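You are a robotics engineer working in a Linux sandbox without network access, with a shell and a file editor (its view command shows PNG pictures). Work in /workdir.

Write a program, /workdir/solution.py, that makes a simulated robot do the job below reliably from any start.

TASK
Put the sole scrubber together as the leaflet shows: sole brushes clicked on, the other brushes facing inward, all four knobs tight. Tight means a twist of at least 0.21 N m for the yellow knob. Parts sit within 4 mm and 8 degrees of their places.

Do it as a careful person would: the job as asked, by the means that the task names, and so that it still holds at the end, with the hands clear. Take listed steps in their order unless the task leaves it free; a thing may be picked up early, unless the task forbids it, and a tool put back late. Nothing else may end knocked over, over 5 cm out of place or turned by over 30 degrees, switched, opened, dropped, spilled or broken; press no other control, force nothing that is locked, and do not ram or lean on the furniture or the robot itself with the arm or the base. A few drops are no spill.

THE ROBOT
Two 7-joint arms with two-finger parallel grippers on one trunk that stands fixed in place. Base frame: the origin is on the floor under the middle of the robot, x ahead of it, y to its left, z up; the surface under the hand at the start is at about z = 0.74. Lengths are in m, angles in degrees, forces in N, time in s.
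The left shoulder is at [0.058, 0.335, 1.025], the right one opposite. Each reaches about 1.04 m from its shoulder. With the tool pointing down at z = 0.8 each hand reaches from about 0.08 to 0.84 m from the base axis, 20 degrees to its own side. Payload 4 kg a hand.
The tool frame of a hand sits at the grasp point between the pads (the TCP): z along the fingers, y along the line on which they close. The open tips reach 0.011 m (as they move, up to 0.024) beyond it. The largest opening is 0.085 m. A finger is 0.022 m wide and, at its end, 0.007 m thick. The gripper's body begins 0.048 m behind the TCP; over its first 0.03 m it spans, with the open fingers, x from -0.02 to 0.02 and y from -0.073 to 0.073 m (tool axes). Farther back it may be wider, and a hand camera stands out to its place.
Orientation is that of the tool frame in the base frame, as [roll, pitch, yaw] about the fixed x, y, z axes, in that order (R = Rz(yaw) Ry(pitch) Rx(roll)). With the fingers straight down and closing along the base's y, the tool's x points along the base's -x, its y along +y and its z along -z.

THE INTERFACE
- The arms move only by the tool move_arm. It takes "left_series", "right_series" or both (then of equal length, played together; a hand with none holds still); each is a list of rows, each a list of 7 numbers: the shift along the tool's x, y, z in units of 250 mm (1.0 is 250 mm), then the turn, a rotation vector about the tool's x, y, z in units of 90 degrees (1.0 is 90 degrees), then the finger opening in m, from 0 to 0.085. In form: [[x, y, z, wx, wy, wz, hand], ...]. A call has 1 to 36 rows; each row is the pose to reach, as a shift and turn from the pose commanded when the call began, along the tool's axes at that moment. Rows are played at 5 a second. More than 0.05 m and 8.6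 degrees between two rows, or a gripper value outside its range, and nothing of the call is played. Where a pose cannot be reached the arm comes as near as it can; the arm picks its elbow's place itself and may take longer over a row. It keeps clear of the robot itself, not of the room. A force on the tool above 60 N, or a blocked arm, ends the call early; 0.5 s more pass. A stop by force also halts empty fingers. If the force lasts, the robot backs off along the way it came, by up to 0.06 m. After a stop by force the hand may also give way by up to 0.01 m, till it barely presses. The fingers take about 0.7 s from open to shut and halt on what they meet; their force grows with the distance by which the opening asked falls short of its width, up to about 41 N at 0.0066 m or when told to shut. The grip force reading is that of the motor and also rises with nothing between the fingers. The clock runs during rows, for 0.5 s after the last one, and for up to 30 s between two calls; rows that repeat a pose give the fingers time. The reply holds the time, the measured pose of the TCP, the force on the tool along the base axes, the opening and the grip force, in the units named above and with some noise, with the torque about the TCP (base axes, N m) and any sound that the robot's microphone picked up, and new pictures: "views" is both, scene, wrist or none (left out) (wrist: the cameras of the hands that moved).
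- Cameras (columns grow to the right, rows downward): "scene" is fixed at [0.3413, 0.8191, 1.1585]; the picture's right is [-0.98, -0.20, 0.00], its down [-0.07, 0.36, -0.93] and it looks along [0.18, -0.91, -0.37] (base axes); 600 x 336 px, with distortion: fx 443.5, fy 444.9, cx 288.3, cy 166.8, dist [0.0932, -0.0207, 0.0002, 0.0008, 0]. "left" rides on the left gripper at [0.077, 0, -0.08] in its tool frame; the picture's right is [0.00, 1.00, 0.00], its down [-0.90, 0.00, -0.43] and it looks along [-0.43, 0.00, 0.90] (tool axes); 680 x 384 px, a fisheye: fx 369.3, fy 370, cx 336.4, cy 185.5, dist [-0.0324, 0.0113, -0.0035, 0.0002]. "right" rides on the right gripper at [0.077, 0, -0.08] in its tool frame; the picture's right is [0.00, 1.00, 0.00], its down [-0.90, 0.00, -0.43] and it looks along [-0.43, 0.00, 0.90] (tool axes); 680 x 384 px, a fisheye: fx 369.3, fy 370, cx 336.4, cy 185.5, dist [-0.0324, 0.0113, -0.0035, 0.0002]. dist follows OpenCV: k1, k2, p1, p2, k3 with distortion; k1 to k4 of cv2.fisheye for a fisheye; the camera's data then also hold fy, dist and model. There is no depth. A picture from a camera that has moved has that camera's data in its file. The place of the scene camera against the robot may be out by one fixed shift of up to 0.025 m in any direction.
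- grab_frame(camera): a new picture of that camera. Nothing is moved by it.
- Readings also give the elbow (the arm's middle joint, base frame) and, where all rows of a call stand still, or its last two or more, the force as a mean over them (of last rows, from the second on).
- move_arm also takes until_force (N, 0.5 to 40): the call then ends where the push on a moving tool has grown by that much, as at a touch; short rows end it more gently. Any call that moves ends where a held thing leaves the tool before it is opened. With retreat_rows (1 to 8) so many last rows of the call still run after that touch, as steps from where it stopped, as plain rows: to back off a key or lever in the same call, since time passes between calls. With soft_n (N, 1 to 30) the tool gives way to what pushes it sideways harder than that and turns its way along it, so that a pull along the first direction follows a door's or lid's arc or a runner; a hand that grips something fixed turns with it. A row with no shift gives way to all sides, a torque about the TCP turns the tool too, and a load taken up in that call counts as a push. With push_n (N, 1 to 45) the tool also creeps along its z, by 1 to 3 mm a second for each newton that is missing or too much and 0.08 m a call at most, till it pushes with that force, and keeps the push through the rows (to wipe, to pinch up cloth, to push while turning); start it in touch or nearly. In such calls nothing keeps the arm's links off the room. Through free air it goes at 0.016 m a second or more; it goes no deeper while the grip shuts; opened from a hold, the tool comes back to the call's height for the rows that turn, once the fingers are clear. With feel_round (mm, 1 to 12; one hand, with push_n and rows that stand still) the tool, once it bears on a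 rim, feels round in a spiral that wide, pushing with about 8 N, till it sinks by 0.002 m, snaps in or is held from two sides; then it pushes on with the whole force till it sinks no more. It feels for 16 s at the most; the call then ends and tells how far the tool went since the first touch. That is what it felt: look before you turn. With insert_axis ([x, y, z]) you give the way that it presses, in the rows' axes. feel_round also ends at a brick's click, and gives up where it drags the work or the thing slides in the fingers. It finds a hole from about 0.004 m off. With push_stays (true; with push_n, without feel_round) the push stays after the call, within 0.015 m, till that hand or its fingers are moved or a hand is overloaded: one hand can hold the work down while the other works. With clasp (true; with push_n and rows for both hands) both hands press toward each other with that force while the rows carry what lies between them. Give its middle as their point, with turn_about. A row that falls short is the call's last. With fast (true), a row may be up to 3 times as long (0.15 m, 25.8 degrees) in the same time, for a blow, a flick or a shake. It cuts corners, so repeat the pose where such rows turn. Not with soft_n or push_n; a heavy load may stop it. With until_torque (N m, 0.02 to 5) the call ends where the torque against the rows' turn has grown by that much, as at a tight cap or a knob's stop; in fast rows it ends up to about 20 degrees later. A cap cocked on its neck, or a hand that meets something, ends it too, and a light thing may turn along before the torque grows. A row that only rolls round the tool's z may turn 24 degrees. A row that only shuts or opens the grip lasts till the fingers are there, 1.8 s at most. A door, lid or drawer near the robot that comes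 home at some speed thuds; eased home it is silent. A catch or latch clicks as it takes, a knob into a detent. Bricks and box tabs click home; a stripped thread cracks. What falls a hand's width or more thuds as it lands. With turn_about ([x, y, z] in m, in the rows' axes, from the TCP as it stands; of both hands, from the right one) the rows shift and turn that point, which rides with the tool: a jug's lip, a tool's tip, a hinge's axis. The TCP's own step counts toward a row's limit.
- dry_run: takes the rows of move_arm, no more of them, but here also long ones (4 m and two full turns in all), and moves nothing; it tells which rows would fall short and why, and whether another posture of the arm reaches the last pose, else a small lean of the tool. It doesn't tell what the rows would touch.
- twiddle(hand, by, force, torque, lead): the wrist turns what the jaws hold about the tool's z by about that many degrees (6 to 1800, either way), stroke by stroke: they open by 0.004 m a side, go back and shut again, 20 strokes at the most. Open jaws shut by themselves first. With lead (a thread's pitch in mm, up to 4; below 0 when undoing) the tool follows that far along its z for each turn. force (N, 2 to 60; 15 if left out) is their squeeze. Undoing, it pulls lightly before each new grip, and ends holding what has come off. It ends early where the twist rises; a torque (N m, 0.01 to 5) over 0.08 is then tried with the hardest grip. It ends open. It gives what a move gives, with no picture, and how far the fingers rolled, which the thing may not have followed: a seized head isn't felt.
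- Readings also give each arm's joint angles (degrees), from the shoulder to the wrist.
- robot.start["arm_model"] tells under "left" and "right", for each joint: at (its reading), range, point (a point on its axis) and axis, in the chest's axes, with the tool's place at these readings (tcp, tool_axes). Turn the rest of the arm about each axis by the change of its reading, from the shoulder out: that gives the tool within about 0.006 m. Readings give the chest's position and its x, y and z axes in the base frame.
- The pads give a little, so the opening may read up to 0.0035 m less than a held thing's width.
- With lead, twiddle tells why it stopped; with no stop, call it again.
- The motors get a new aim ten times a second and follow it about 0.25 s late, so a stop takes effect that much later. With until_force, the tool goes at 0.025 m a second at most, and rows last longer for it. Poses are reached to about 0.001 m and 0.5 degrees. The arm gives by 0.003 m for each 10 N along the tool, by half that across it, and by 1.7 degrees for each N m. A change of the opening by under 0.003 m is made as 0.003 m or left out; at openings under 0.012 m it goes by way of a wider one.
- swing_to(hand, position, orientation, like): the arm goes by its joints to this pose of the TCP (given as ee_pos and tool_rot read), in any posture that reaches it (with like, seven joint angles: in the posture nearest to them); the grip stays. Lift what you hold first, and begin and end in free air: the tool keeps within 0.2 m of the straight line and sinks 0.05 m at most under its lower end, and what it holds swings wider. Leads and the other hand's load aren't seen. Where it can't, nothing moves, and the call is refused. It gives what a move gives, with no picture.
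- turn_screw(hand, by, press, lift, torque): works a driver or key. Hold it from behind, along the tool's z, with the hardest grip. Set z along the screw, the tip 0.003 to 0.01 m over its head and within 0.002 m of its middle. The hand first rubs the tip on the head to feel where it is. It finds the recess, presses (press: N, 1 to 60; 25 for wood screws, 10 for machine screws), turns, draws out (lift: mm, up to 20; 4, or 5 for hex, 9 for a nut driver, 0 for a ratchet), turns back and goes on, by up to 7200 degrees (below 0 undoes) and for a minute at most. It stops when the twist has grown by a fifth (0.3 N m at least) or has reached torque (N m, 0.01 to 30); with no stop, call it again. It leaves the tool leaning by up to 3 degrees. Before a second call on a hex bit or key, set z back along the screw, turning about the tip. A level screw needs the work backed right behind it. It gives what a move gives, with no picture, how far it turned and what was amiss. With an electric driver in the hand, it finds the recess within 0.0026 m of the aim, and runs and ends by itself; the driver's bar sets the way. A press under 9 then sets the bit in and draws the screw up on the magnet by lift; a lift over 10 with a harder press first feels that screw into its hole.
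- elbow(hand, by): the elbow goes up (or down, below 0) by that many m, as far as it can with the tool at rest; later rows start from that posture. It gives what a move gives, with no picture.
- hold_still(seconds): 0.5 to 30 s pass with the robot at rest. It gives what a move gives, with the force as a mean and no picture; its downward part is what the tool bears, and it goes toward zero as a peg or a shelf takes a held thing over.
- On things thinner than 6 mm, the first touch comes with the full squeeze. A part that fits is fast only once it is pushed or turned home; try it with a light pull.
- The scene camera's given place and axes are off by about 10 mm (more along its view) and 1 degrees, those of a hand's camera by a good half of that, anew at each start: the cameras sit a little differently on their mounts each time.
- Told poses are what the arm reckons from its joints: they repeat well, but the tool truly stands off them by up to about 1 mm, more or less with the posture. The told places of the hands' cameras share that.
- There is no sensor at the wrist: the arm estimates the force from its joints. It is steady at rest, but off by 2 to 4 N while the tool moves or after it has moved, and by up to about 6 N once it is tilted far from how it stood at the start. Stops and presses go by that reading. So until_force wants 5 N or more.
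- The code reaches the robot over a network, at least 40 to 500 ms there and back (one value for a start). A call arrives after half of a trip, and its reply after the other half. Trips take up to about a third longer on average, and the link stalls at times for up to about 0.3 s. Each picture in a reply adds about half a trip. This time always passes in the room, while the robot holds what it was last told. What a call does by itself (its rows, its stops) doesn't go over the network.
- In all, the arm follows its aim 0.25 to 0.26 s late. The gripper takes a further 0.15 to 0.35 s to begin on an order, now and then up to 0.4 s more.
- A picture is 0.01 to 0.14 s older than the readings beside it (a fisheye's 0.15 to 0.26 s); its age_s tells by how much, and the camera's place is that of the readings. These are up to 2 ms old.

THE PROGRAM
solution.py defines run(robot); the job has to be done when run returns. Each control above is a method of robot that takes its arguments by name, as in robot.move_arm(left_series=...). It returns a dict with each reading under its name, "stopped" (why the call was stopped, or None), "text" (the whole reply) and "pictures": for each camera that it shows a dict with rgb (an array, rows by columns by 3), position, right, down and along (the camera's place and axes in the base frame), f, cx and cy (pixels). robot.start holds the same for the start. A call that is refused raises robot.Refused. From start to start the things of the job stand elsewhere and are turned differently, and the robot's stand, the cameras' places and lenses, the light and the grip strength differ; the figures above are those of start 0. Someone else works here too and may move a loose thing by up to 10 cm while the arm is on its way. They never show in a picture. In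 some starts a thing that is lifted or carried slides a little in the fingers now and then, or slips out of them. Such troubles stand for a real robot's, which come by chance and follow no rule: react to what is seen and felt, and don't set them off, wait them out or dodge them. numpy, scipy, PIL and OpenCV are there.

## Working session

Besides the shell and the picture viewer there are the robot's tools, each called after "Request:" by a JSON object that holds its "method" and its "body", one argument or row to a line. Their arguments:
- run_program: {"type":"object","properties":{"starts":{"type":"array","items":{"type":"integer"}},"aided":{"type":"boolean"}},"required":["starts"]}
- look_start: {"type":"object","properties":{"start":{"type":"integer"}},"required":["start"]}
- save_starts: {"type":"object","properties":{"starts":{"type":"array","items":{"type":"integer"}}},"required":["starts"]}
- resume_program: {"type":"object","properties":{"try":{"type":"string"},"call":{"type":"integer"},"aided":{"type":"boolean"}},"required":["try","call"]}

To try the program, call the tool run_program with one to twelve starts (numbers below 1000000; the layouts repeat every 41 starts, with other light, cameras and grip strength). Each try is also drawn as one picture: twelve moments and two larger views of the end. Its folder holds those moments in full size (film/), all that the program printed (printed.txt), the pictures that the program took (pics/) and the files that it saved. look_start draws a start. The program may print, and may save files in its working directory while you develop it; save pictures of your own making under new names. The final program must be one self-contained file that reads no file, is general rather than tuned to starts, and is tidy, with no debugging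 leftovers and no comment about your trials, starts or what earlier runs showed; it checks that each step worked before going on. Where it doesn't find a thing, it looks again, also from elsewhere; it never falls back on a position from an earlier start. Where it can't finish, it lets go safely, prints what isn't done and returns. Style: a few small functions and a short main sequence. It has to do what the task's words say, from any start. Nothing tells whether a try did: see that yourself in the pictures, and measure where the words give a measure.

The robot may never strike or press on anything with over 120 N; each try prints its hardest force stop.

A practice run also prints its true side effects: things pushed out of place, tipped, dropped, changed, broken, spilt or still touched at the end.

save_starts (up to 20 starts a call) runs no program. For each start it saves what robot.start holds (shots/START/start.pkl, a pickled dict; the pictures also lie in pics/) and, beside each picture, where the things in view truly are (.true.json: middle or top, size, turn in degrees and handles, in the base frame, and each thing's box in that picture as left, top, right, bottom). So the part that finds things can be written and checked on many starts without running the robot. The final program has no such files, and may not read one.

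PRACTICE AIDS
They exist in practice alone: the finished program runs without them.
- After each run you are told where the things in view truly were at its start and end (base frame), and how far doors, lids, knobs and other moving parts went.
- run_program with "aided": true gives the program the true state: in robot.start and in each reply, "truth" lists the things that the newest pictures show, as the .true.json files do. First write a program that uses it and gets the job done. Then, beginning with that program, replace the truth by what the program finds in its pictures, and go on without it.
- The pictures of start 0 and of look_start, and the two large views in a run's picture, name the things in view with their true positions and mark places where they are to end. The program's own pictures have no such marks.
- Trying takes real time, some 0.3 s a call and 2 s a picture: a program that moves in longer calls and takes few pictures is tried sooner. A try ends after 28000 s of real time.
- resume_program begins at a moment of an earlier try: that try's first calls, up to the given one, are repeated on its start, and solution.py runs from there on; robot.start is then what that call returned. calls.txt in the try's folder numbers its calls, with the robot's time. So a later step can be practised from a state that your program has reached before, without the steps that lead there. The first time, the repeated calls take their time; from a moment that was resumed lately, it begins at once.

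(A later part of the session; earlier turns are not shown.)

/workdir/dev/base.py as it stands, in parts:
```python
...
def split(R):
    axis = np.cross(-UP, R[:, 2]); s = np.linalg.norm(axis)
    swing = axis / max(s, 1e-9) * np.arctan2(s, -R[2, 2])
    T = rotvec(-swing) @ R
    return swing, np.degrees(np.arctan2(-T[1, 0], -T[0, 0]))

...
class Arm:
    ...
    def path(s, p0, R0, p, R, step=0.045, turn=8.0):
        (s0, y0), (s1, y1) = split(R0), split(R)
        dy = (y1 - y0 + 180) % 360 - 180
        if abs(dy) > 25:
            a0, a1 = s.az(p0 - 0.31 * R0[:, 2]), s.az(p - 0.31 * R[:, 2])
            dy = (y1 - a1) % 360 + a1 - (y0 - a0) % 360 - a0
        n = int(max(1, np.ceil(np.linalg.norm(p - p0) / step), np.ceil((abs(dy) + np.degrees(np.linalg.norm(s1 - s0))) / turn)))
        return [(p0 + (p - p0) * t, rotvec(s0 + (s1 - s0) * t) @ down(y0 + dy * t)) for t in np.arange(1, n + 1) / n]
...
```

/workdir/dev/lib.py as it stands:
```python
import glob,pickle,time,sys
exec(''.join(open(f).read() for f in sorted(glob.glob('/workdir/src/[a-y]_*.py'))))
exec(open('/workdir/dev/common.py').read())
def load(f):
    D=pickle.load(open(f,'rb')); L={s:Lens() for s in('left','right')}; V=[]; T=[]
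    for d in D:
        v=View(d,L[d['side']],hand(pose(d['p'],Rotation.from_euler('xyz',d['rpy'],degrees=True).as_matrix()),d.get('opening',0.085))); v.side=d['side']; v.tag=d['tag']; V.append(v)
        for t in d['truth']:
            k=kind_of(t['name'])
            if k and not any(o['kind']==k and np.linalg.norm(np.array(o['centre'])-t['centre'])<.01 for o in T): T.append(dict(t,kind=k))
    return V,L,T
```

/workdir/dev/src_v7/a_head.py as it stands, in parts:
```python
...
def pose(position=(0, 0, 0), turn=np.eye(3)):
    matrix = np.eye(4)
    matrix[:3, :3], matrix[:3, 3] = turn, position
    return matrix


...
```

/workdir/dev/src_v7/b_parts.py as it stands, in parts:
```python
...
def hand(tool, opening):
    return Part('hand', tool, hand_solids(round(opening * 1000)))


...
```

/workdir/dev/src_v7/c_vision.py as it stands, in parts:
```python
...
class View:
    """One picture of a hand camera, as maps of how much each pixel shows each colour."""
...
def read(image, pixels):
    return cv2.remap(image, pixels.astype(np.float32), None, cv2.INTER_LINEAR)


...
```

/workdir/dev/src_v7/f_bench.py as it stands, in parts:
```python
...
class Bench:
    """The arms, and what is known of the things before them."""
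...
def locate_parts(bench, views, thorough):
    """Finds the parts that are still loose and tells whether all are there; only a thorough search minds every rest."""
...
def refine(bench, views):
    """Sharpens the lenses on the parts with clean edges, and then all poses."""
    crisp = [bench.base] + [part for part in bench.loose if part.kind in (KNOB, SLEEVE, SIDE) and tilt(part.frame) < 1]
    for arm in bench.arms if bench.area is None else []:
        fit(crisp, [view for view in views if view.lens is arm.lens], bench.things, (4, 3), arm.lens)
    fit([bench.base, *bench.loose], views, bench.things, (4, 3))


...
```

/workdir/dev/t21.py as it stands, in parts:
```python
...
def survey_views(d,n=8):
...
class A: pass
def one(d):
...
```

Request:
{"method": "run_program", "body": {
  "starts": [178,165,167,169,175,183]
}}

```text
start 178: the program ran to its end; ended at 1811 s after 525 calls; force stops 0; side effects: none; picture: runs/057_start178/film.png
truly, at the start (base frame, m): scrubber base middle [0.676, 0.072, 0.792], turned -88.0 degrees; red toe brush middle [0.583, 0.353, 0.758], turned -108.0 degrees; blue side brush middle [0.701, -0.106, 0.76], turned -77.0 degrees; blue side brush middle [0.685, -0.238, 0.76], turned 144.0 degrees; spacer sleeve middle [0.52, 0.153, 0.759], turned 131.0 degrees; spacer sleeve middle [0.507, -0.137, 0.759], turned 37.0 degrees; spacer sleeve middle [0.519, 0.211, 0.759], turned 103.0 degrees; spacer sleeve middle [0.822, -0.04, 0.759], turned 131.0 degrees; black sole brush middle [0.727, 0.253, 0.758], turned -88.0 degrees; cream sole brush middle [0.801, 0.369, 0.758], turned -92.0 degrees; black sole brush middle [0.771, 0.31, 0.758], turned -81.0 degrees; yellow knob middle [0.567, 0.236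, 0.75], turned -121.0 degrees; yellow knob middle [0.474, 0.393, 0.75], turned -97.0 degrees; yellow knob middle [0.552, -0.196, 0.75], turned -39.0 degrees; yellow knob middle [0.502, 0.001, 0.75], turned -56.0 degrees
truly, at the end (base frame, m): scrubber base middle [0.634, 0.074, 0.792], turned -88.0 degrees; red toe brush middle [0.717, 0.076, 0.8], turned -88.0 degrees; blue side brush middle [0.618, 0.154, 0.813], turned -88.0 degrees; blue side brush middle [0.625, -0.008, 0.813], turned 92.0 degrees; spacer sleeve middle [0.671, 0.169, 0.773], turned 128.0 degrees; spacer sleeve middle [0.573, -0.023, 0.773], turned 8.0 degrees; spacer sleeve middle [0.566, 0.165, 0.773], turned 105.0 degrees; spacer sleeve middle [0.676, -0.02, 0.773], turned -165.0 degrees; black sole brush middle [0.62, 0.12, 0.772], turned -88.0 degrees; cream sole brush middle [0.622, 0.073, 0.772], turned -88.0 degrees; black sole brush middle [0.623, 0.026, 0.772], turned -88.0 degrees; yellow knob middle [0.567, 0.166, 0.843], turned 152.0 degrees; yellow knob middle [0.671, 0.169, 0.843], turned -84.0 degrees; yellow knob middle [0.677, -0.019, 0.843], turned -26.0 degrees; yellow knob middle [0.573, -0.022, 0.843], turned -144.0 degrees; short white post middle [0.615, -0.46, 0.764], turned 90.0 degrees
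the black sole brush is not where it was
The scrubber is together.

start 165: the program ran to its end; ended at 1993 s after 592 calls; force stops 1, the hardest at 60 N; side effects: none; picture: runs/057_start165/film.png
truly, at the start (base frame, m): scrubber base middle [0.622, 0.027, 0.792], turned -170.0 degrees; red toe brush middle [0.458, 0.226, 0.757], turned -172.0 degrees; blue side brush middle [0.637, -0.157, 0.76], turned -91.0 degrees; blue side brush middle [0.631, -0.259, 0.76], turned 76.0 degrees; spacer sleeve middle [0.427, -0.007, 0.759], turned -18.0 degrees; spacer sleeve middle [0.401, -0.107, 0.759], turned 128.0 degrees; spacer sleeve middle [0.531, -0.135, 0.759], turned -1.0 degrees; spacer sleeve middle [0.374, 0.2, 0.759], turned 34.0 degrees; black sole brush middle [0.66, 0.199, 0.758], turned -88.0 degrees; cream sole brush middle [0.619, 0.314, 0.758], turned 98.0 degrees; black sole brush middle [0.642, 0.252, 0.758], turned -83.0 degrees; yellow knob middle [0.43, 0.339, 0.75], turned 26.0 degrees; yellow knob middle [0.37, 0.343, 0.75], turned 171.0 degrees; yellow knob middle [0.51, -0.217, 0.75], turned 22.0 degrees; yellow knob middle [0.407, 0.105, 0.75], turned 27.0 degrees; lace spool middle [0.535, -0.44, 0.752], turned 90.0 degrees
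truly, at the end (base frame, m): scrubber base middle [0.581, 0.022, 0.792], turned -158.0 degrees; red toe brush middle [0.611, -0.053, 0.8], turned -158.0 degrees; blue side brush middle [0.652, 0.063, 0.813], turned -158.0 degrees; blue side brush middle [0.501, 0.003, 0.813], turned 22.0 degrees; spacer sleeve middle [0.684, 0.021, 0.773], turned -85.0 degrees; spacer sleeve middle [0.645, 0.117, 0.773], turned 29.0 degrees; spacer sleeve middle [0.509, -0.051, 0.773], turned -39.0 degrees; spacer sleeve middle [0.469, 0.046, 0.773], turned 28.0 degrees; black sole brush middle [0.533, 0.015, 0.772], turned -158.0 degrees; cream sole brush middle [0.577, 0.033, 0.772], turned 22.0 degrees; black sole brush middle [0.62, 0.051, 0.772], turned -158.0 degrees; yellow knob middle [0.683, 0.02, 0.843], turned -34.0 degrees; yellow knob middle [0.644, 0.117, 0.843], turned 87.0 degrees; yellow knob middle [0.47, 0.045, 0.843], turned 27.0 degrees; yellow knob middle [0.509, -0.051, 0.843], turned -156.0 degrees; short white post middle [0.515, -0.51, 0.764], turned 90.0 degrees
the knob slipped out of the fingers
The scrubber is together.

start 167: the program ran to its end; ended at 1937 s after 570 calls; force stops 0; side effects: none; picture: runs/057_start167/film.png
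truly, at the start (base frame, m): scrubber base middle [0.628, -0.02, 0.792], turned -90.0 degrees; red toe brush middle [0.45, -0.013, 0.756], turned -75.0 degrees; blue side brush middle [0.731, -0.299, 0.76], turned 159.0 degrees; blue side brush middle [0.604, -0.32, 0.76], turned -31.0 degrees; spacer sleeve middle [0.455, 0.078, 0.759], turned 128.0 degrees; spacer sleeve middle [0.467, -0.122, 0.759], turned 3.0 degrees; spacer sleeve middle [0.454, -0.269, 0.759], turned -34.0 degrees; spacer sleeve middle [0.694, -0.184, 0.759], turned 38.0 degrees; black sole brush middle [0.783, -0.088, 0.758], turned 173.0 degrees; cream sole brush middle [0.69, 0.273, 0.758], turned 77.0 degrees; black sole brush middle [0.696, 0.178, 0.758], turned -114.0 degrees; yellow knob middle [0.441, 0.173, 0.75], turned -27.0 degrees; yellow knob middle [0.493, 0.238, 0.75], turned -57.0 degrees; yellow knob middle [0.6, -0.184, 0.75], turned -141.0 degrees; yellow knob middle [0.471, -0.219, 0.75], turned 178.0 degrees; red tape gun middle [0.597, 0.424, 0.769], turned 10.0 degrees
truly, at the end (base frame, m): scrubber base middle [0.628, -0.02, 0.792], turned -90.0 degrees; red toe brush middle [0.708, -0.021, 0.8], turned -90.0 degrees; blue side brush middle [0.616, -0.101, 0.813], turned 90.0 degrees; blue side brush middle [0.615, 0.061, 0.813], turned -90.0 degrees; spacer sleeve middle [0.668, 0.074, 0.773], turned 17.0 degrees; spacer sleeve middle [0.563, 0.074, 0.773], turned 34.0 degrees; spacer sleeve middle [0.564, -0.115, 0.773], turned 146.0 degrees; spacer sleeve middle [0.668, -0.114, 0.773], turned 38.0 degrees; black sole brush middle [0.616, -0.067, 0.772], turned -90.0 degrees; cream sole brush middle [0.616, -0.02, 0.772], turned 90.0 degrees; black sole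 brush middle [0.616, 0.027, 0.772], turned -90.0 degrees; yellow knob middle [0.668, 0.074, 0.843], turned 34.0 degrees; yellow knob middle [0.564, 0.074, 0.843], turned -27.0 degrees; yellow knob middle [0.668, -0.114, 0.843], turned -84.0 degrees; yellow knob middle [0.564, -0.114, 0.843], turned -146.0 degrees; brown carton right bottom flap middle [0.508, 0.62, 0.744], turned to -0.0 degrees (shut 90.0, open 0.0)
truly, parts that move: brown carton right bottom flap turns from 90 (shut) to 0 (open) degrees: -0 at the start, -0 to -0 on the way, -0 at the end; brown carton back bottom flap turns from 90 (shut) to 0 (open) degrees: 0 at the start, 0 to 0 on the way, 0 at the end
the sleeve slipped out of the fingers
the fingers met something by the knob
The scrubber is together.

start 169: the program ran to its end; ended at 3119 s after 870 calls; force stops 0; side effects: none; picture: runs/057_start169/film.png
truly, at the start (base frame, m): scrubber base middle [0.678, 0.03, 0.792], turned -90.0 degrees; red toe brush middle [0.604, 0.265, 0.786], turned -90.0 degrees; blue side brush middle [0.73, -0.168, 0.76], turned -98.0 degrees; blue side brush middle [0.637, -0.297, 0.76], turned -148.0 degrees; spacer sleeve middle [0.528, 0.256, 0.759], turned -43.0 degrees; spacer sleeve middle [0.521, 0.147, 0.759], turned 156.0 degrees; spacer sleeve middle [0.532, -0.208, 0.759], turned 11.0 degrees; spacer sleeve middle [0.49, -0.12, 0.759], turned -165.0 degrees; black sole brush middle [0.713, 0.186, 0.758], turned -100.0 degrees; cream sole brush middle [0.762, 0.334, 0.758], turned -94.0 degrees; black sole brush middle [0.771, 0.278, 0.758], turned -96.0 degrees; yellow knob middle [0.478, 0.26, 0.75], turned 112.0 degrees; yellow knob middle [0.493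, 0.201, 0.75], turned 119.0 degrees; yellow knob middle [0.484, 0.004, 0.75], turned -32.0 degrees; yellow knob middle [0.581, -0.177, 0.75], turned 174.0 degrees; lace spool middle [0.635, -0.44, 0.752], turned 90.0 degrees
truly, at the end (base frame, m): scrubber base middle [0.656, 0.032, 0.792], turned -90.0 degrees; red toe brush middle [0.737, 0.032, 0.8], turned -90.0 degrees; blue side brush middle [0.645, 0.113, 0.813], turned -90.0 degrees; blue side brush middle [0.644, -0.049, 0.813], turned 90.0 degrees; spacer sleeve middle [0.593, 0.127, 0.773], turned -103.0 degrees; spacer sleeve middle [0.696, -0.063, 0.773], turned 127.0 degrees; spacer sleeve middle [0.592, -0.062, 0.773], turned -23.0 degrees; spacer sleeve middle [0.696, 0.126, 0.773], turned 104.0 degrees; black sole brush middle [0.644, -0.015, 0.772], turned 90.0 degrees; cream sole brush middle [0.644, 0.032, 0.772], turned 89.0 degrees; black sole brush middle [0.644, 0.079, 0.772], turned -90.0 degrees; yellow knob middle [0.697, 0.126, 0.843], turned 139.0 degrees; yellow knob middle [0.593, 0.126, 0.843], turned 17.0 degrees; yellow knob middle [0.592, -0.062, 0.843], turned -100.0 degrees; yellow knob middle [0.696, -0.062, 0.843], turned 153.0 degrees; short white post middle [0.615, -0.51, 0.764], turned 90.0 degrees
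truly, parts that move: brown carton right bottom flap turns from 90 (shut) to 0 (open) degrees: -0 at the start, -0 to -0 on the way, -0 at the end
the cream sole brush slipped out of the fingers
the cream sole brush slipped out of the fingers
a cream sole brush is not in sight
a cream sole brush is not in sight
a cream sole brush is not in sight
a cream sole brush is not in sight
a cream sole brush is not in sight
a cream sole brush is not in sight
The scrubber is together.

start 175: the program ran to its end; ended at 1984 s after 556 calls; force stops 0; side effects: none; picture: runs/057_start175/film.png
truly, at the start (base frame, m): scrubber base middle [0.697, -0.02, 0.792], turned -95.0 degrees; red toe brush middle [0.604, 0.215, 0.786], turned -90.0 degrees; blue side brush middle [0.653, -0.237, 0.76], turned 169.0 degrees; blue side brush middle [0.805, -0.356, 0.76], turned -179.0 degrees; spacer sleeve middle [0.476, -0.202, 0.759], turned 96.0 degrees; spacer sleeve middle [0.504, -0.037, 0.759], turned 117.0 degrees; spacer sleeve middle [0.463, 0.09, 0.759], turned -79.0 degrees; spacer sleeve middle [0.756, -0.206, 0.759], turned 54.0 degrees; black sole brush middle [0.722, 0.15, 0.758], turned -91.0 degrees; cream sole brush middle [0.761, 0.26, 0.758], turned -92.0 degrees; black sole brush middle [0.727, 0.211, 0.758], turned -90.0 degrees; yellow knob middle [0.515, 0.161, 0.75], turned 163.0 degrees; yellow knob middle [0.528, 0.215, 0.75], turned 176.0 degrees; yellow knob middle [0.518, 0.043, 0.75], turned 133.0 degrees; yellow knob middle [0.527, -0.265, 0.75], turned 170.0 degrees; red tape gun middle [0.647, 0.424, 0.769], turned 10.0 degrees
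truly, at the end (base frame, m): scrubber base middle [0.655, -0.013, 0.792], turned -96.0 degrees; red toe brush middle [0.735, -0.021, 0.8], turned -96.0 degrees; blue side brush middle [0.634, -0.092, 0.813], turned 84.0 degrees; blue side brush middle [0.652, 0.069, 0.813], turned -96.0 degrees; spacer sleeve middle [0.704, 0.077, 0.773], turned 147.0 degrees; spacer sleeve middle [0.602, 0.088, 0.773], turned 20.0 degrees; spacer sleeve middle [0.581, -0.1, 0.773], turned -112.0 degrees; spacer sleeve middle [0.685, -0.111, 0.773], turned 51.0 degrees; black sole brush middle [0.638, -0.058, 0.772], turned -96.0 degrees; cream sole brush middle [0.643, -0.012, 0.772], turned -96.0 degrees; black sole brush middle [0.648, 0.035, 0.772], turned -96.0 degrees; yellow knob middle [0.685, -0.11, 0.843], turned 29.0 degrees; yellow knob middle [0.601, 0.087, 0.843], turned 146.0 degrees; yellow knob middle [0.581, -0.1, 0.843], turned 148.0 degrees; yellow knob middle [0.704, 0.077, 0.843], turned -152.0 degrees; brown carton right bottom flap middle [0.558, 0.62, 0.744], turned to -0.0 degrees (shut 90.0, open 0.0)
truly, parts that move: brown carton right bottom flap turns from 90 (shut) to 0 (open) degrees: -0 at the start, -0 to -0 on the way, -0 at the end
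the knob slipped out of the fingers
The scrubber is together.

start 183: the program ran to its end; ended at 1787 s after 458 calls; force stops 0; side effects: none; picture: runs/057_start183/film.png
truly, at the start (base frame, m): scrubber base middle [0.653, -0.068, 0.792], turned -87.0 degrees; red toe brush middle [0.604, 0.165, 0.786], turned -90.0 degrees; blue side brush middle [0.601, -0.253, 0.76], turned -82.0 degrees; blue side brush middle [0.592, -0.395, 0.76], turned -164.0 degrees; spacer sleeve middle [0.551, 0.197, 0.759], turned 114.0 degrees; spacer sleeve middle [0.54, 0.137, 0.759], turned 173.0 degrees; spacer sleeve middle [0.478, -0.231, 0.759], turned 96.0 degrees; spacer sleeve middle [0.49, -0.319, 0.759], turned -119.0 degrees; black sole brush middle [0.731, 0.095, 0.758], turned -89.0 degrees; cream sole brush middle [0.742, 0.245, 0.758], turned -84.0 degrees; black sole brush middle [0.742, 0.191, 0.758], turned -92.0 degrees; yellow knob middle [0.468, -0.083, 0.75], turned 17.0 degrees; yellow knob middle [0.547, 0.083, 0.75], turned 4.0 degrees; yellow knob middle [0.503, -0.15, 0.75], turned -10.0 degrees; yellow knob middle [0.734, -0.319, 0.75], turned -163.0 degrees
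truly, at the end (base frame, m): scrubber base middle [0.653, -0.069, 0.792], turned -88.0 degrees; red toe brush middle [0.736, -0.065, 0.8], turned -88.0 degrees; blue side brush middle [0.638, 0.012, 0.813], turned -88.0 degrees; blue side brush middle [0.645, -0.15, 0.813], turned 92.0 degrees; spacer sleeve middle [0.584, 0.023, 0.773], turned 26.0 degrees; spacer sleeve middle [0.688, 0.028, 0.773], turned -96.0 degrees; spacer sleeve middle [0.696, -0.161, 0.773], turned 10.0 degrees; spacer sleeve middle [0.593, -0.166, 0.773], turned -147.0 degrees; black sole brush middle [0.643, -0.116, 0.772], turned -88.0 degrees; cream sole brush middle [0.641, -0.069, 0.772], turned -88.0 degrees; black sole brush middle [0.639, -0.022, 0.772], turned -88.0 degrees; yellow knob middle [0.697, -0.161, 0.843], turned 37.0 degrees; yellow knob middle [0.689, 0.027, 0.843], turned -24.0 degrees; yellow knob middle [0.585, 0.023, 0.843], turned -141.0 degrees; yellow knob middle [0.593, -0.165, 0.843], turned -82.0 degrees; brown carton right bottom flap middle [0.558, 0.57, 0.744], turned to -0.0 degrees (shut 90.0, open 0.0)
truly, parts that move: brown carton right bottom flap turns from 90 (shut) to 0 (open) degrees: -0 at the start, -0 to -0 on the way, -0 at the end; brown carton back bottom flap turns from 90 (shut) to 0 (open) degrees: 0 at the start, 0 to 0 on the way, 0 at the end
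the base is not where it was
The scrubber is together.
```

View /workdir/runs/057_start169/film.png

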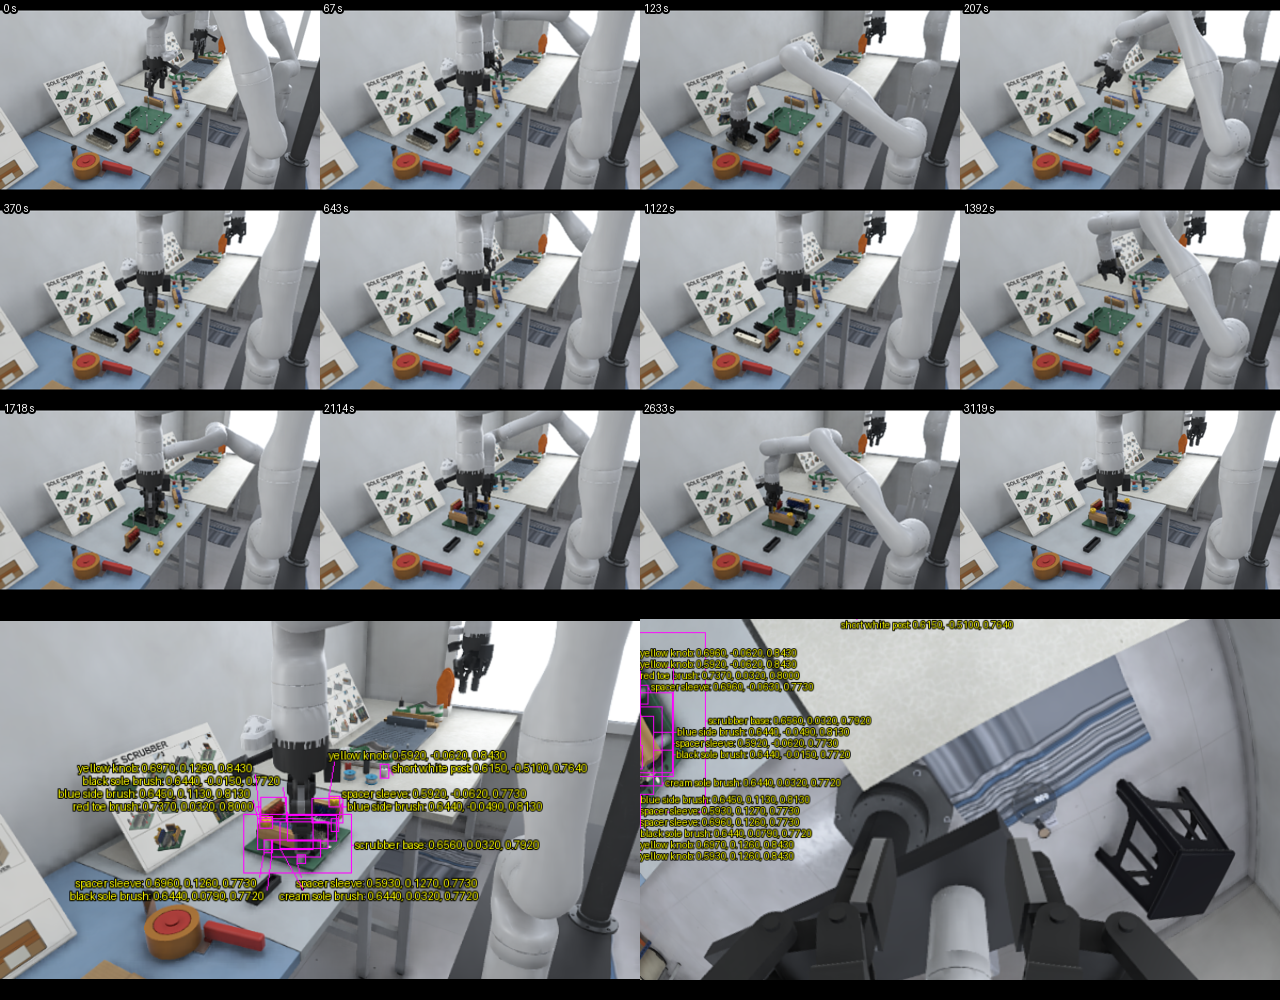

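View /workdir/runs/057_start165/film.png

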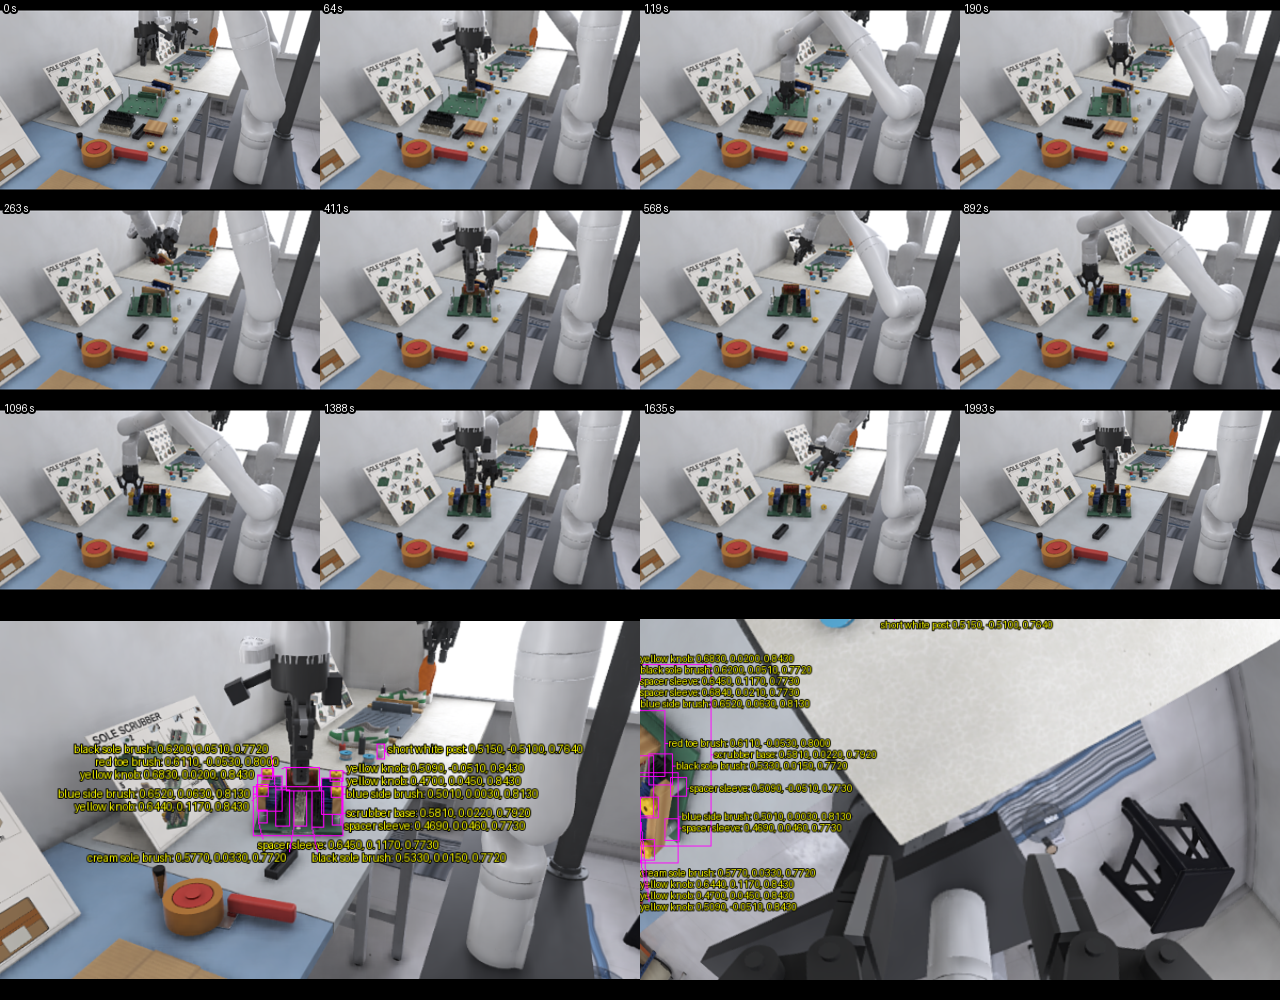

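```bash
cd /workdir; ls runs/057_start169/pics | grep png | tr '\n' ' '; echo; ls runs/057_start165/pics | grep png | tr '\n' ' '; cat runs/057_start165/printed.txt; grep -vn "move_arm$\|swing_to$\|grab_frame$\|twiddle$" runs/057_start165/calls.txt | head
```

```text
000_left.png 000_right.png 000_scene.png 005_left.png 007_left.png 010_left.png 013_left.png 017_right.png 020_right.png 023_right.png 026_right.png 032_left.png 036_left.png 048_left.png 052_left.png 055_left.png 066_left.png 068_left.png 071_left.png 074_left.png 078_right.png 080_right.png 083_right.png 086_right.png 090_left.png 092_left.png 094_left.png 097_left.png 100_right.png 103_right.png 105_right.png 107_right.png 123_left.png 126_left.png 128_left.png 131_left.png 134_right.png 136_right.png 139_right.png 141_right.png 145_left.png 147_left.png 149_left.png 151_left.png 155_right.png 157_right.png 159_right.png 161_right.png 177_left.png 179_left.png 181_left.png 184_left.png 187_right.png 189_right.png 191_right.png 194_right.png 197_left.png 199_left.png 201_left.png 203_left.png 207_right.png 209_right.png 211_right.png 213_right.png 218_left.png 221_left.png 230_left.png 232_left.png 235_left.png 237_left.png 240_right.png 242_right.png 245_right.png 247_right.png 250_left.png 252_left.png 254_left.png 257_left.png 260_right.png 262_right.png 264_right.png 266_right.png 270_left.png 272_left.png 274_left.png 276_left.png 279_right.png 281_right.png 284_right.png 286_right.png 289_left.png 291_left.png 293_left.png 295_left.png 299_right.png 301_right.png 303_right.png 305_right.png 309_left.png 311_left.png 313_left.png 315_left.png 318_right.png 320_right.png 322_right.png 325_right.png 328_left.png 330_left.png 332_left.png 334_left.png 337_right.png 339_right.png 341_right.png 343_right.png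 347_left.png 349_left.png 351_left.png 353_left.png 356_right.png 358_right.png 360_right.png 362_right.png 366_left.png 368_left.png 370_left.png 372_left.png 375_right.png 377_right.png 379_right.png 381_right.png 385_left.png 387_left.png 389_left.png 391_left.png 394_right.png 396_right.png 398_right.png 400_right.png 404_left.png 406_left.png 408_left.png 410_left.png 413_right.png 415_right.png 417_right.png 419_right.png 423_left.png 425_left.png 427_left.png 429_left.png 432_right.png 434_right.png 436_right.png 438_right.png 441_left.png 444_left.png 446_left.png 448_left.png 451_right.png 453_right.png 455_right.png 457_right.png 460_left.png 462_left.png 465_left.png 467_left.png 470_right.png 472_right.png 474_right.png 476_right.png 479_left.png 481_left.png 483_left.png 485_left.png 488_right.png 491_right.png 493_right.png 495_right.png 499_left.png 502_left.png 509_right.png 516_right.png 518_right.png 529_right.png 532_right.png 544_left.png 547_left.png 553_left.png 556_left.png 566_left.png 569_left.png 576_right.png 588_right.png 591_right.png 597_right.png 600_right.png 612_left.png 615_left.png 622_right.png 626_left.png 629_left.png 636_left.png 642_right.png 645_right.png 652_right.png 655_right.png 665_left.png 668_left.png 674_left.png 677_left.png 685_left.png 688_left.png 694_left.png 697_left.png 707_right.png 710_right.png 716_right.png 719_right.png 728_right.png 731_right.png 738_right.png 741_right.png 750_right.png 754_right.png 757_right.png 764_right.png 767_right.png 775_right.png 781_right.png 784_right.png 790_right.png 793_right.png 824_left.png 827_left.png 833_left.png 836_left.png 860_left.png 863_left.png 869_left.png 872_left.png 902_right.png 905_right.png 911_right.png 914_right.png 
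000_left.png 000_right.png 000_scene.png 005_left.png 007_left.png 010_left.png 013_left.png 017_right.png 020_right.png 023_right.png 026_right.png 030_left.png 035_right.png 040_left.png 044_left.png 055_left.png 058_left.png 062_left.png 069_left.png 072_left.png 083_left.png 086_left.png 093_left.png 097_left.png 107_left.png 110_left.png 117_left.png 120_left.png 131_right.png 134_right.png 147_left.png 153_left.png 156_left.png 167_right.png 171_left.png 175_left.png 182_left.png 189_right.png 192_right.png 199_right.png 202_right.png 213_left.png 216_left.png 223_left.png 226_left.png 236_right.png 239_right.png 246_right.png 249_right.png 259_left.png 262_left.png 269_left.png 272_left.png 283_right.png 286_right.png 293_right.png 296_right.png 308_left.png 312_right.png 316_right.png 325_right.png 331_left.png 334_left.png 341_left.png 344_left.png 353_left.png 359_right.png 362_right.png 368_right.png 371_right.png 400_left.png 403_left.png 409_left.png 412_left.png 439_right.png 442_right.png 448_right.png 451_right.png 483_left.png 486_left.png 497_left.png 499_left.png 501_left.png 503_left.png 506_right.png 508_right.png 510_right.png 513_right.png 516_left.png 518_left.png 520_left.png 522_left.png 525_right.png 527_right.png 529_right.png 531_right.png 534_right.png 537_right.png 557_left.png 559_left.png 561_left.png 563_left.png 566_right.png 568_right.png 570_right.png 572_right.png 576_left.png 578_left.png 580_left.png 582_left.png 585_right.png 587_right.png 589_right.png 591_right.png 594_right.png 597_right.png 614_left.png 617_left.png 623_left.png 626_left.png the knob slipped out of the fingers
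The scrubber is together.
```

```bash
cd /workdir && cat dev/t21.py; cat runs/057_start169/pics/230_left.json; python3 - <<'E'
import cv2,numpy as np
d='/workdir/runs/057_start169/pics/'
ims=[cv2.imread(d+n+'.png') for n in('232_left','254_left','230_left','257_left')]
cv2.imwrite('/tmp/a.png',np.vstack([np.hstack(ims[:2]),np.hstack(ims[2:])]))
E
```

```text
# holder check on the first survey of runs
exec(open('/workdir/dev/lib.py').read())
import json,os
from multiprocessing import Pool
def survey_views(d,n=8):
    fs=[f for f in sorted(glob.glob(d+'/pics/*.png'),key=lambda f:int(os.path.basename(f).split('_')[0])) if not os.path.basename(f).startswith('000')][:n]
    L={s:Lens() for s in('left','right')}; V=[]
    for f in fs:
        p=json.load(open(f[:-4]+'.json')); p['rgb']=cv2.imread(f)[...,::-1].copy(); p['position']=np.array(p['position'])
        C=np.array([p['right'],p['down'],p['along']]).T; M=np.array([[0,1,0],[-.9013,0,-.4331],[-.4331,0,.9013]]).T
        U,_,W=np.linalg.svd(C@M.T); R=U@W; tool=pose(p['position']-R@(.077,0,-.08),R)
        V.append(View(p,L[os.path.basename(f)[:-4].split('_')[1]],hand(tool,.085)))
    return V,L
class A: pass
def one(d):
    cv2.setNumThreads(1)
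    try:
        V,L=survey_views(d); b=Bench.__new__(Bench); b.arms=[A(),A()]
        for a,s in zip(b.arms,('left','right')): a.lens=L[s]
        b.base=b.area=b.begun=None; b.holders,b.loose,b.filled=[],[],[]
        ok=locate_parts(b,V,False); refine(b,V)
        toe=[p for p in b.loose if p.kind==TOE]; out=f'{os.path.basename(d):12s} all {ok} toe tilt {tilt(toe[0].frame):.0f} z {toe[0].frame[2,3]:.4f} '+' '.join(f'H{h.middle[:2].round(3)}' for h in b.holders)
        known=without(b.things,*b.holders)
        if tilt(toe[0].frame)<12:
            h=Part(HOLDER,shifted(toe[0].frame,UP*(TABLE-toe[0].frame[2,3]))); m=h.middle; fit([h],V,known,(4,3)); out+=f' under: {h.match:.2f}/{h.shown} moved {norm(h.middle-m)*1000:.1f}'
        f=find(HOLDER,1,V,known,RESTS[HOLDER],[WHOLE_BENCH]); out+=' found '+' '.join(f'{h.middle[:2].round(3)} {h.match:.2f}/{h.shown} d{norm(h.middle[:2]-toe[0].middle[:2])*1000:.0f}' for h in f)
        return out
    except Exception as e: return f'{d} {e!r}'
if __name__=='__main__':
    D=[d for a in sys.argv[1:] for d in sorted(glob.glob(f'/workdir/runs/{a}*'))]
    with Pool(4) as P:
        for o in P.imap(one,D): print(o,flush=True)
{"position": [0.5054, 0.2499, 1.1657], "right": [-0.0024, -1.0, 0.0024], "down": [-1.0, 0.0024, 0.0075], "along": [-0.0075, -0.0024, -1.0], "f": 369.3, "cx": 336.4, "cy": 185.5, "fy": 370.0, "dist": [-0.0324, 0.0113, -0.0035, 0.0002], "model": "fisheye", "age_s": 0.217}
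```

View /tmp/a.png

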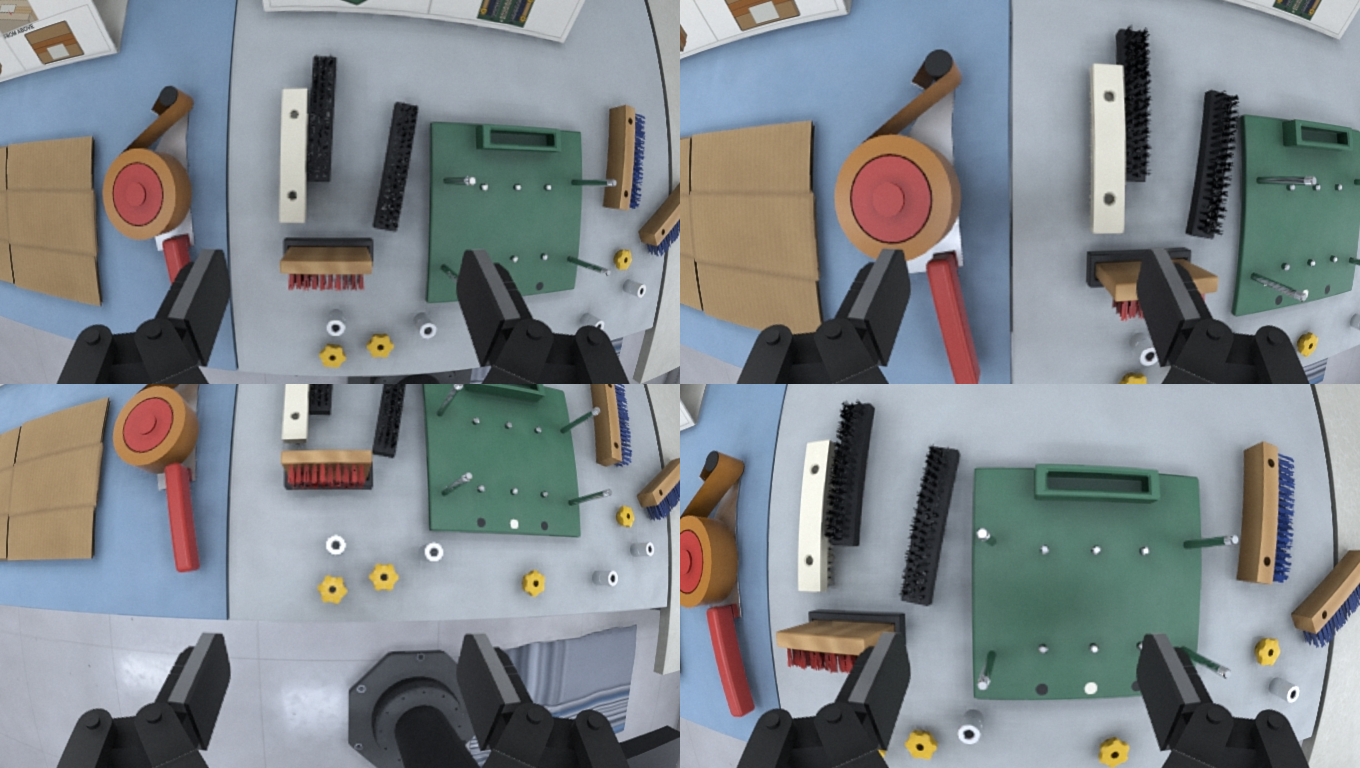

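```bash
cd /workdir && cat > dev/t29.py <<'E'
exec(open('/workdir/dev/t21.py').read().split('def one(')[0])
def files(d): return [f for f in sorted(glob.glob(d+'/pics/*.png'),key=lambda f:int(os.path.basename(f).split('_')[0])) if not os.path.basename(f).startswith('000')]
def view(f,L):
    p=json.load(open(f[:-4]+'.json')); p['rgb']=cv2.imread(f)[...,::-1].copy(); p['position']=np.array(p['position'])
    C=np.array([p['right'],p['down'],p['along']]).T; M=np.array([[0,1,0],[-.9013,0,-.4331],[-.4331,0,.9013]]).T
    U,_,W=np.linalg.svd(C@M.T); R=U@W; tool=pose(p['position']-R@(.077,0,-.08),R)
    return View(p,L[os.path.basename(f)[:-4].split('_')[1]],hand(tool,.085))
def first(d):
    V,L=survey_views(d); b=Bench.__new__(Bench); b.arms=[A(),A()]
    for a,s in zip(b.arms,('left','right')): a.lens=L[s]
    b.base=b.area=b.begun=None; b.holders,b.loose,b.filled=[],[],[]
    ok=locate_parts(b,V,False); refine(b,V); return b,V,L,ok
if __name__=='__main__':
    d='/workdir/runs/057_start169'; b,V,L,ok=first(d); F=files(d); i=[os.path.basename(f)[:3] for f in F].index('230')
    W=[view(f,L) for f in F[i:i+16]]
    v=W[1]; logs=np.log(cv2.GaussianBlur(v.picture['rgb'].astype(np.float32)+10,(0,0),.7))-v.lens.white
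    for name,(x,y) in dict(plate=(293,150),plate2=(293,100),table=(260,150),leaflet=(400,15),other=(675,320),sleeve=(329,327)).items():
        l=logs[y-1:y+2,x-1:x+2].mean((0,1)); print(name,v.picture['rgb'][y,x],'light %.2f red %.2f blue %.2f'%(l.mean(),l[0]-l[1],l[2]-l[1]))
    cv2.imwrite('/tmp/a.png',np.vstack([np.hstack([W[k].picture['rgb'][...,::-1],np.dstack([W[k].colours['cream']*255]*3).astype(np.uint8)]) for k in(1,11,13)]))
E
python3 dev/t29.py; grep -n "'cream'" dev/src_v*/c_vision.py | cut -c1-200
```

```text
plate [211 211 202] light 0.12 red 0.05 blue -0.10
plate2 [214 215 207] light 0.14 red 0.05 blue -0.09
table [154 162 171] light -0.11 red -0.00 blue -0.01
leaflet [141 147 150] light -0.20 red 0.02 blue -0.03
other [196 198 201] light 0.07 red 0.03 blue -0.04
sleeve [202 210 221] light 0.11 red 0.02 blue -0.01
dev/src_v1/c_vision.py:59:            'cream': ramp(blur(red - blue, 1), 0.04, 0.12) * ramp(tint, 0.32, 0.24) * ramp(light, 0.15, 0.0),
dev/src_v2a/c_vision.py:60:            'cream': ramp(blur(red - blue, 1), 0.04, 0.12) * ramp(tint, 0.32, 0.24) * ramp(light, 0.15, 0.0),
dev/src_v2b/c_vision.py:60:            'cream': ramp(blur(red - blue, 1), 0.04, 0.12) * ramp(tint, 0.32, 0.24) * ramp(light, 0.15, 0.0),
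dev/src_v3/c_vision.py:60:            'cream': ramp(blur(red - blue, 1), 0.04, 0.12) * ramp(tint, 0.32, 0.24) * ramp(light, 0.15, 0.0),
dev/src_v4/c_vision.py:60:            'cream': ramp(blur(red - blue, 1), 0.04, 0.12) * ramp(tint, 0.32, 0.24) * ramp(light, 0.15, 0.0),
dev/src_v5/c_vision.py:60:            'cream': ramp(blur(red - blue, 1), 0.04, 0.12) * ramp(tint, 0.32, 0.24) * ramp(light, 0.15, 0.0),
dev/src_v6/c_vision.py:60:            'cream': ramp(blur(red - blue, 1), 0.04, 0.12) * ramp(tint, 0.32, 0.24) * ramp(light, 0.15, 0.0),
dev/src_v7/c_vision.py:60:            'cream': ramp(blur(red - blue, 1), 0.04, 0.12) * ramp(tint, 0.32, 0.24) * ramp(light, 0.15, 0.0),
```

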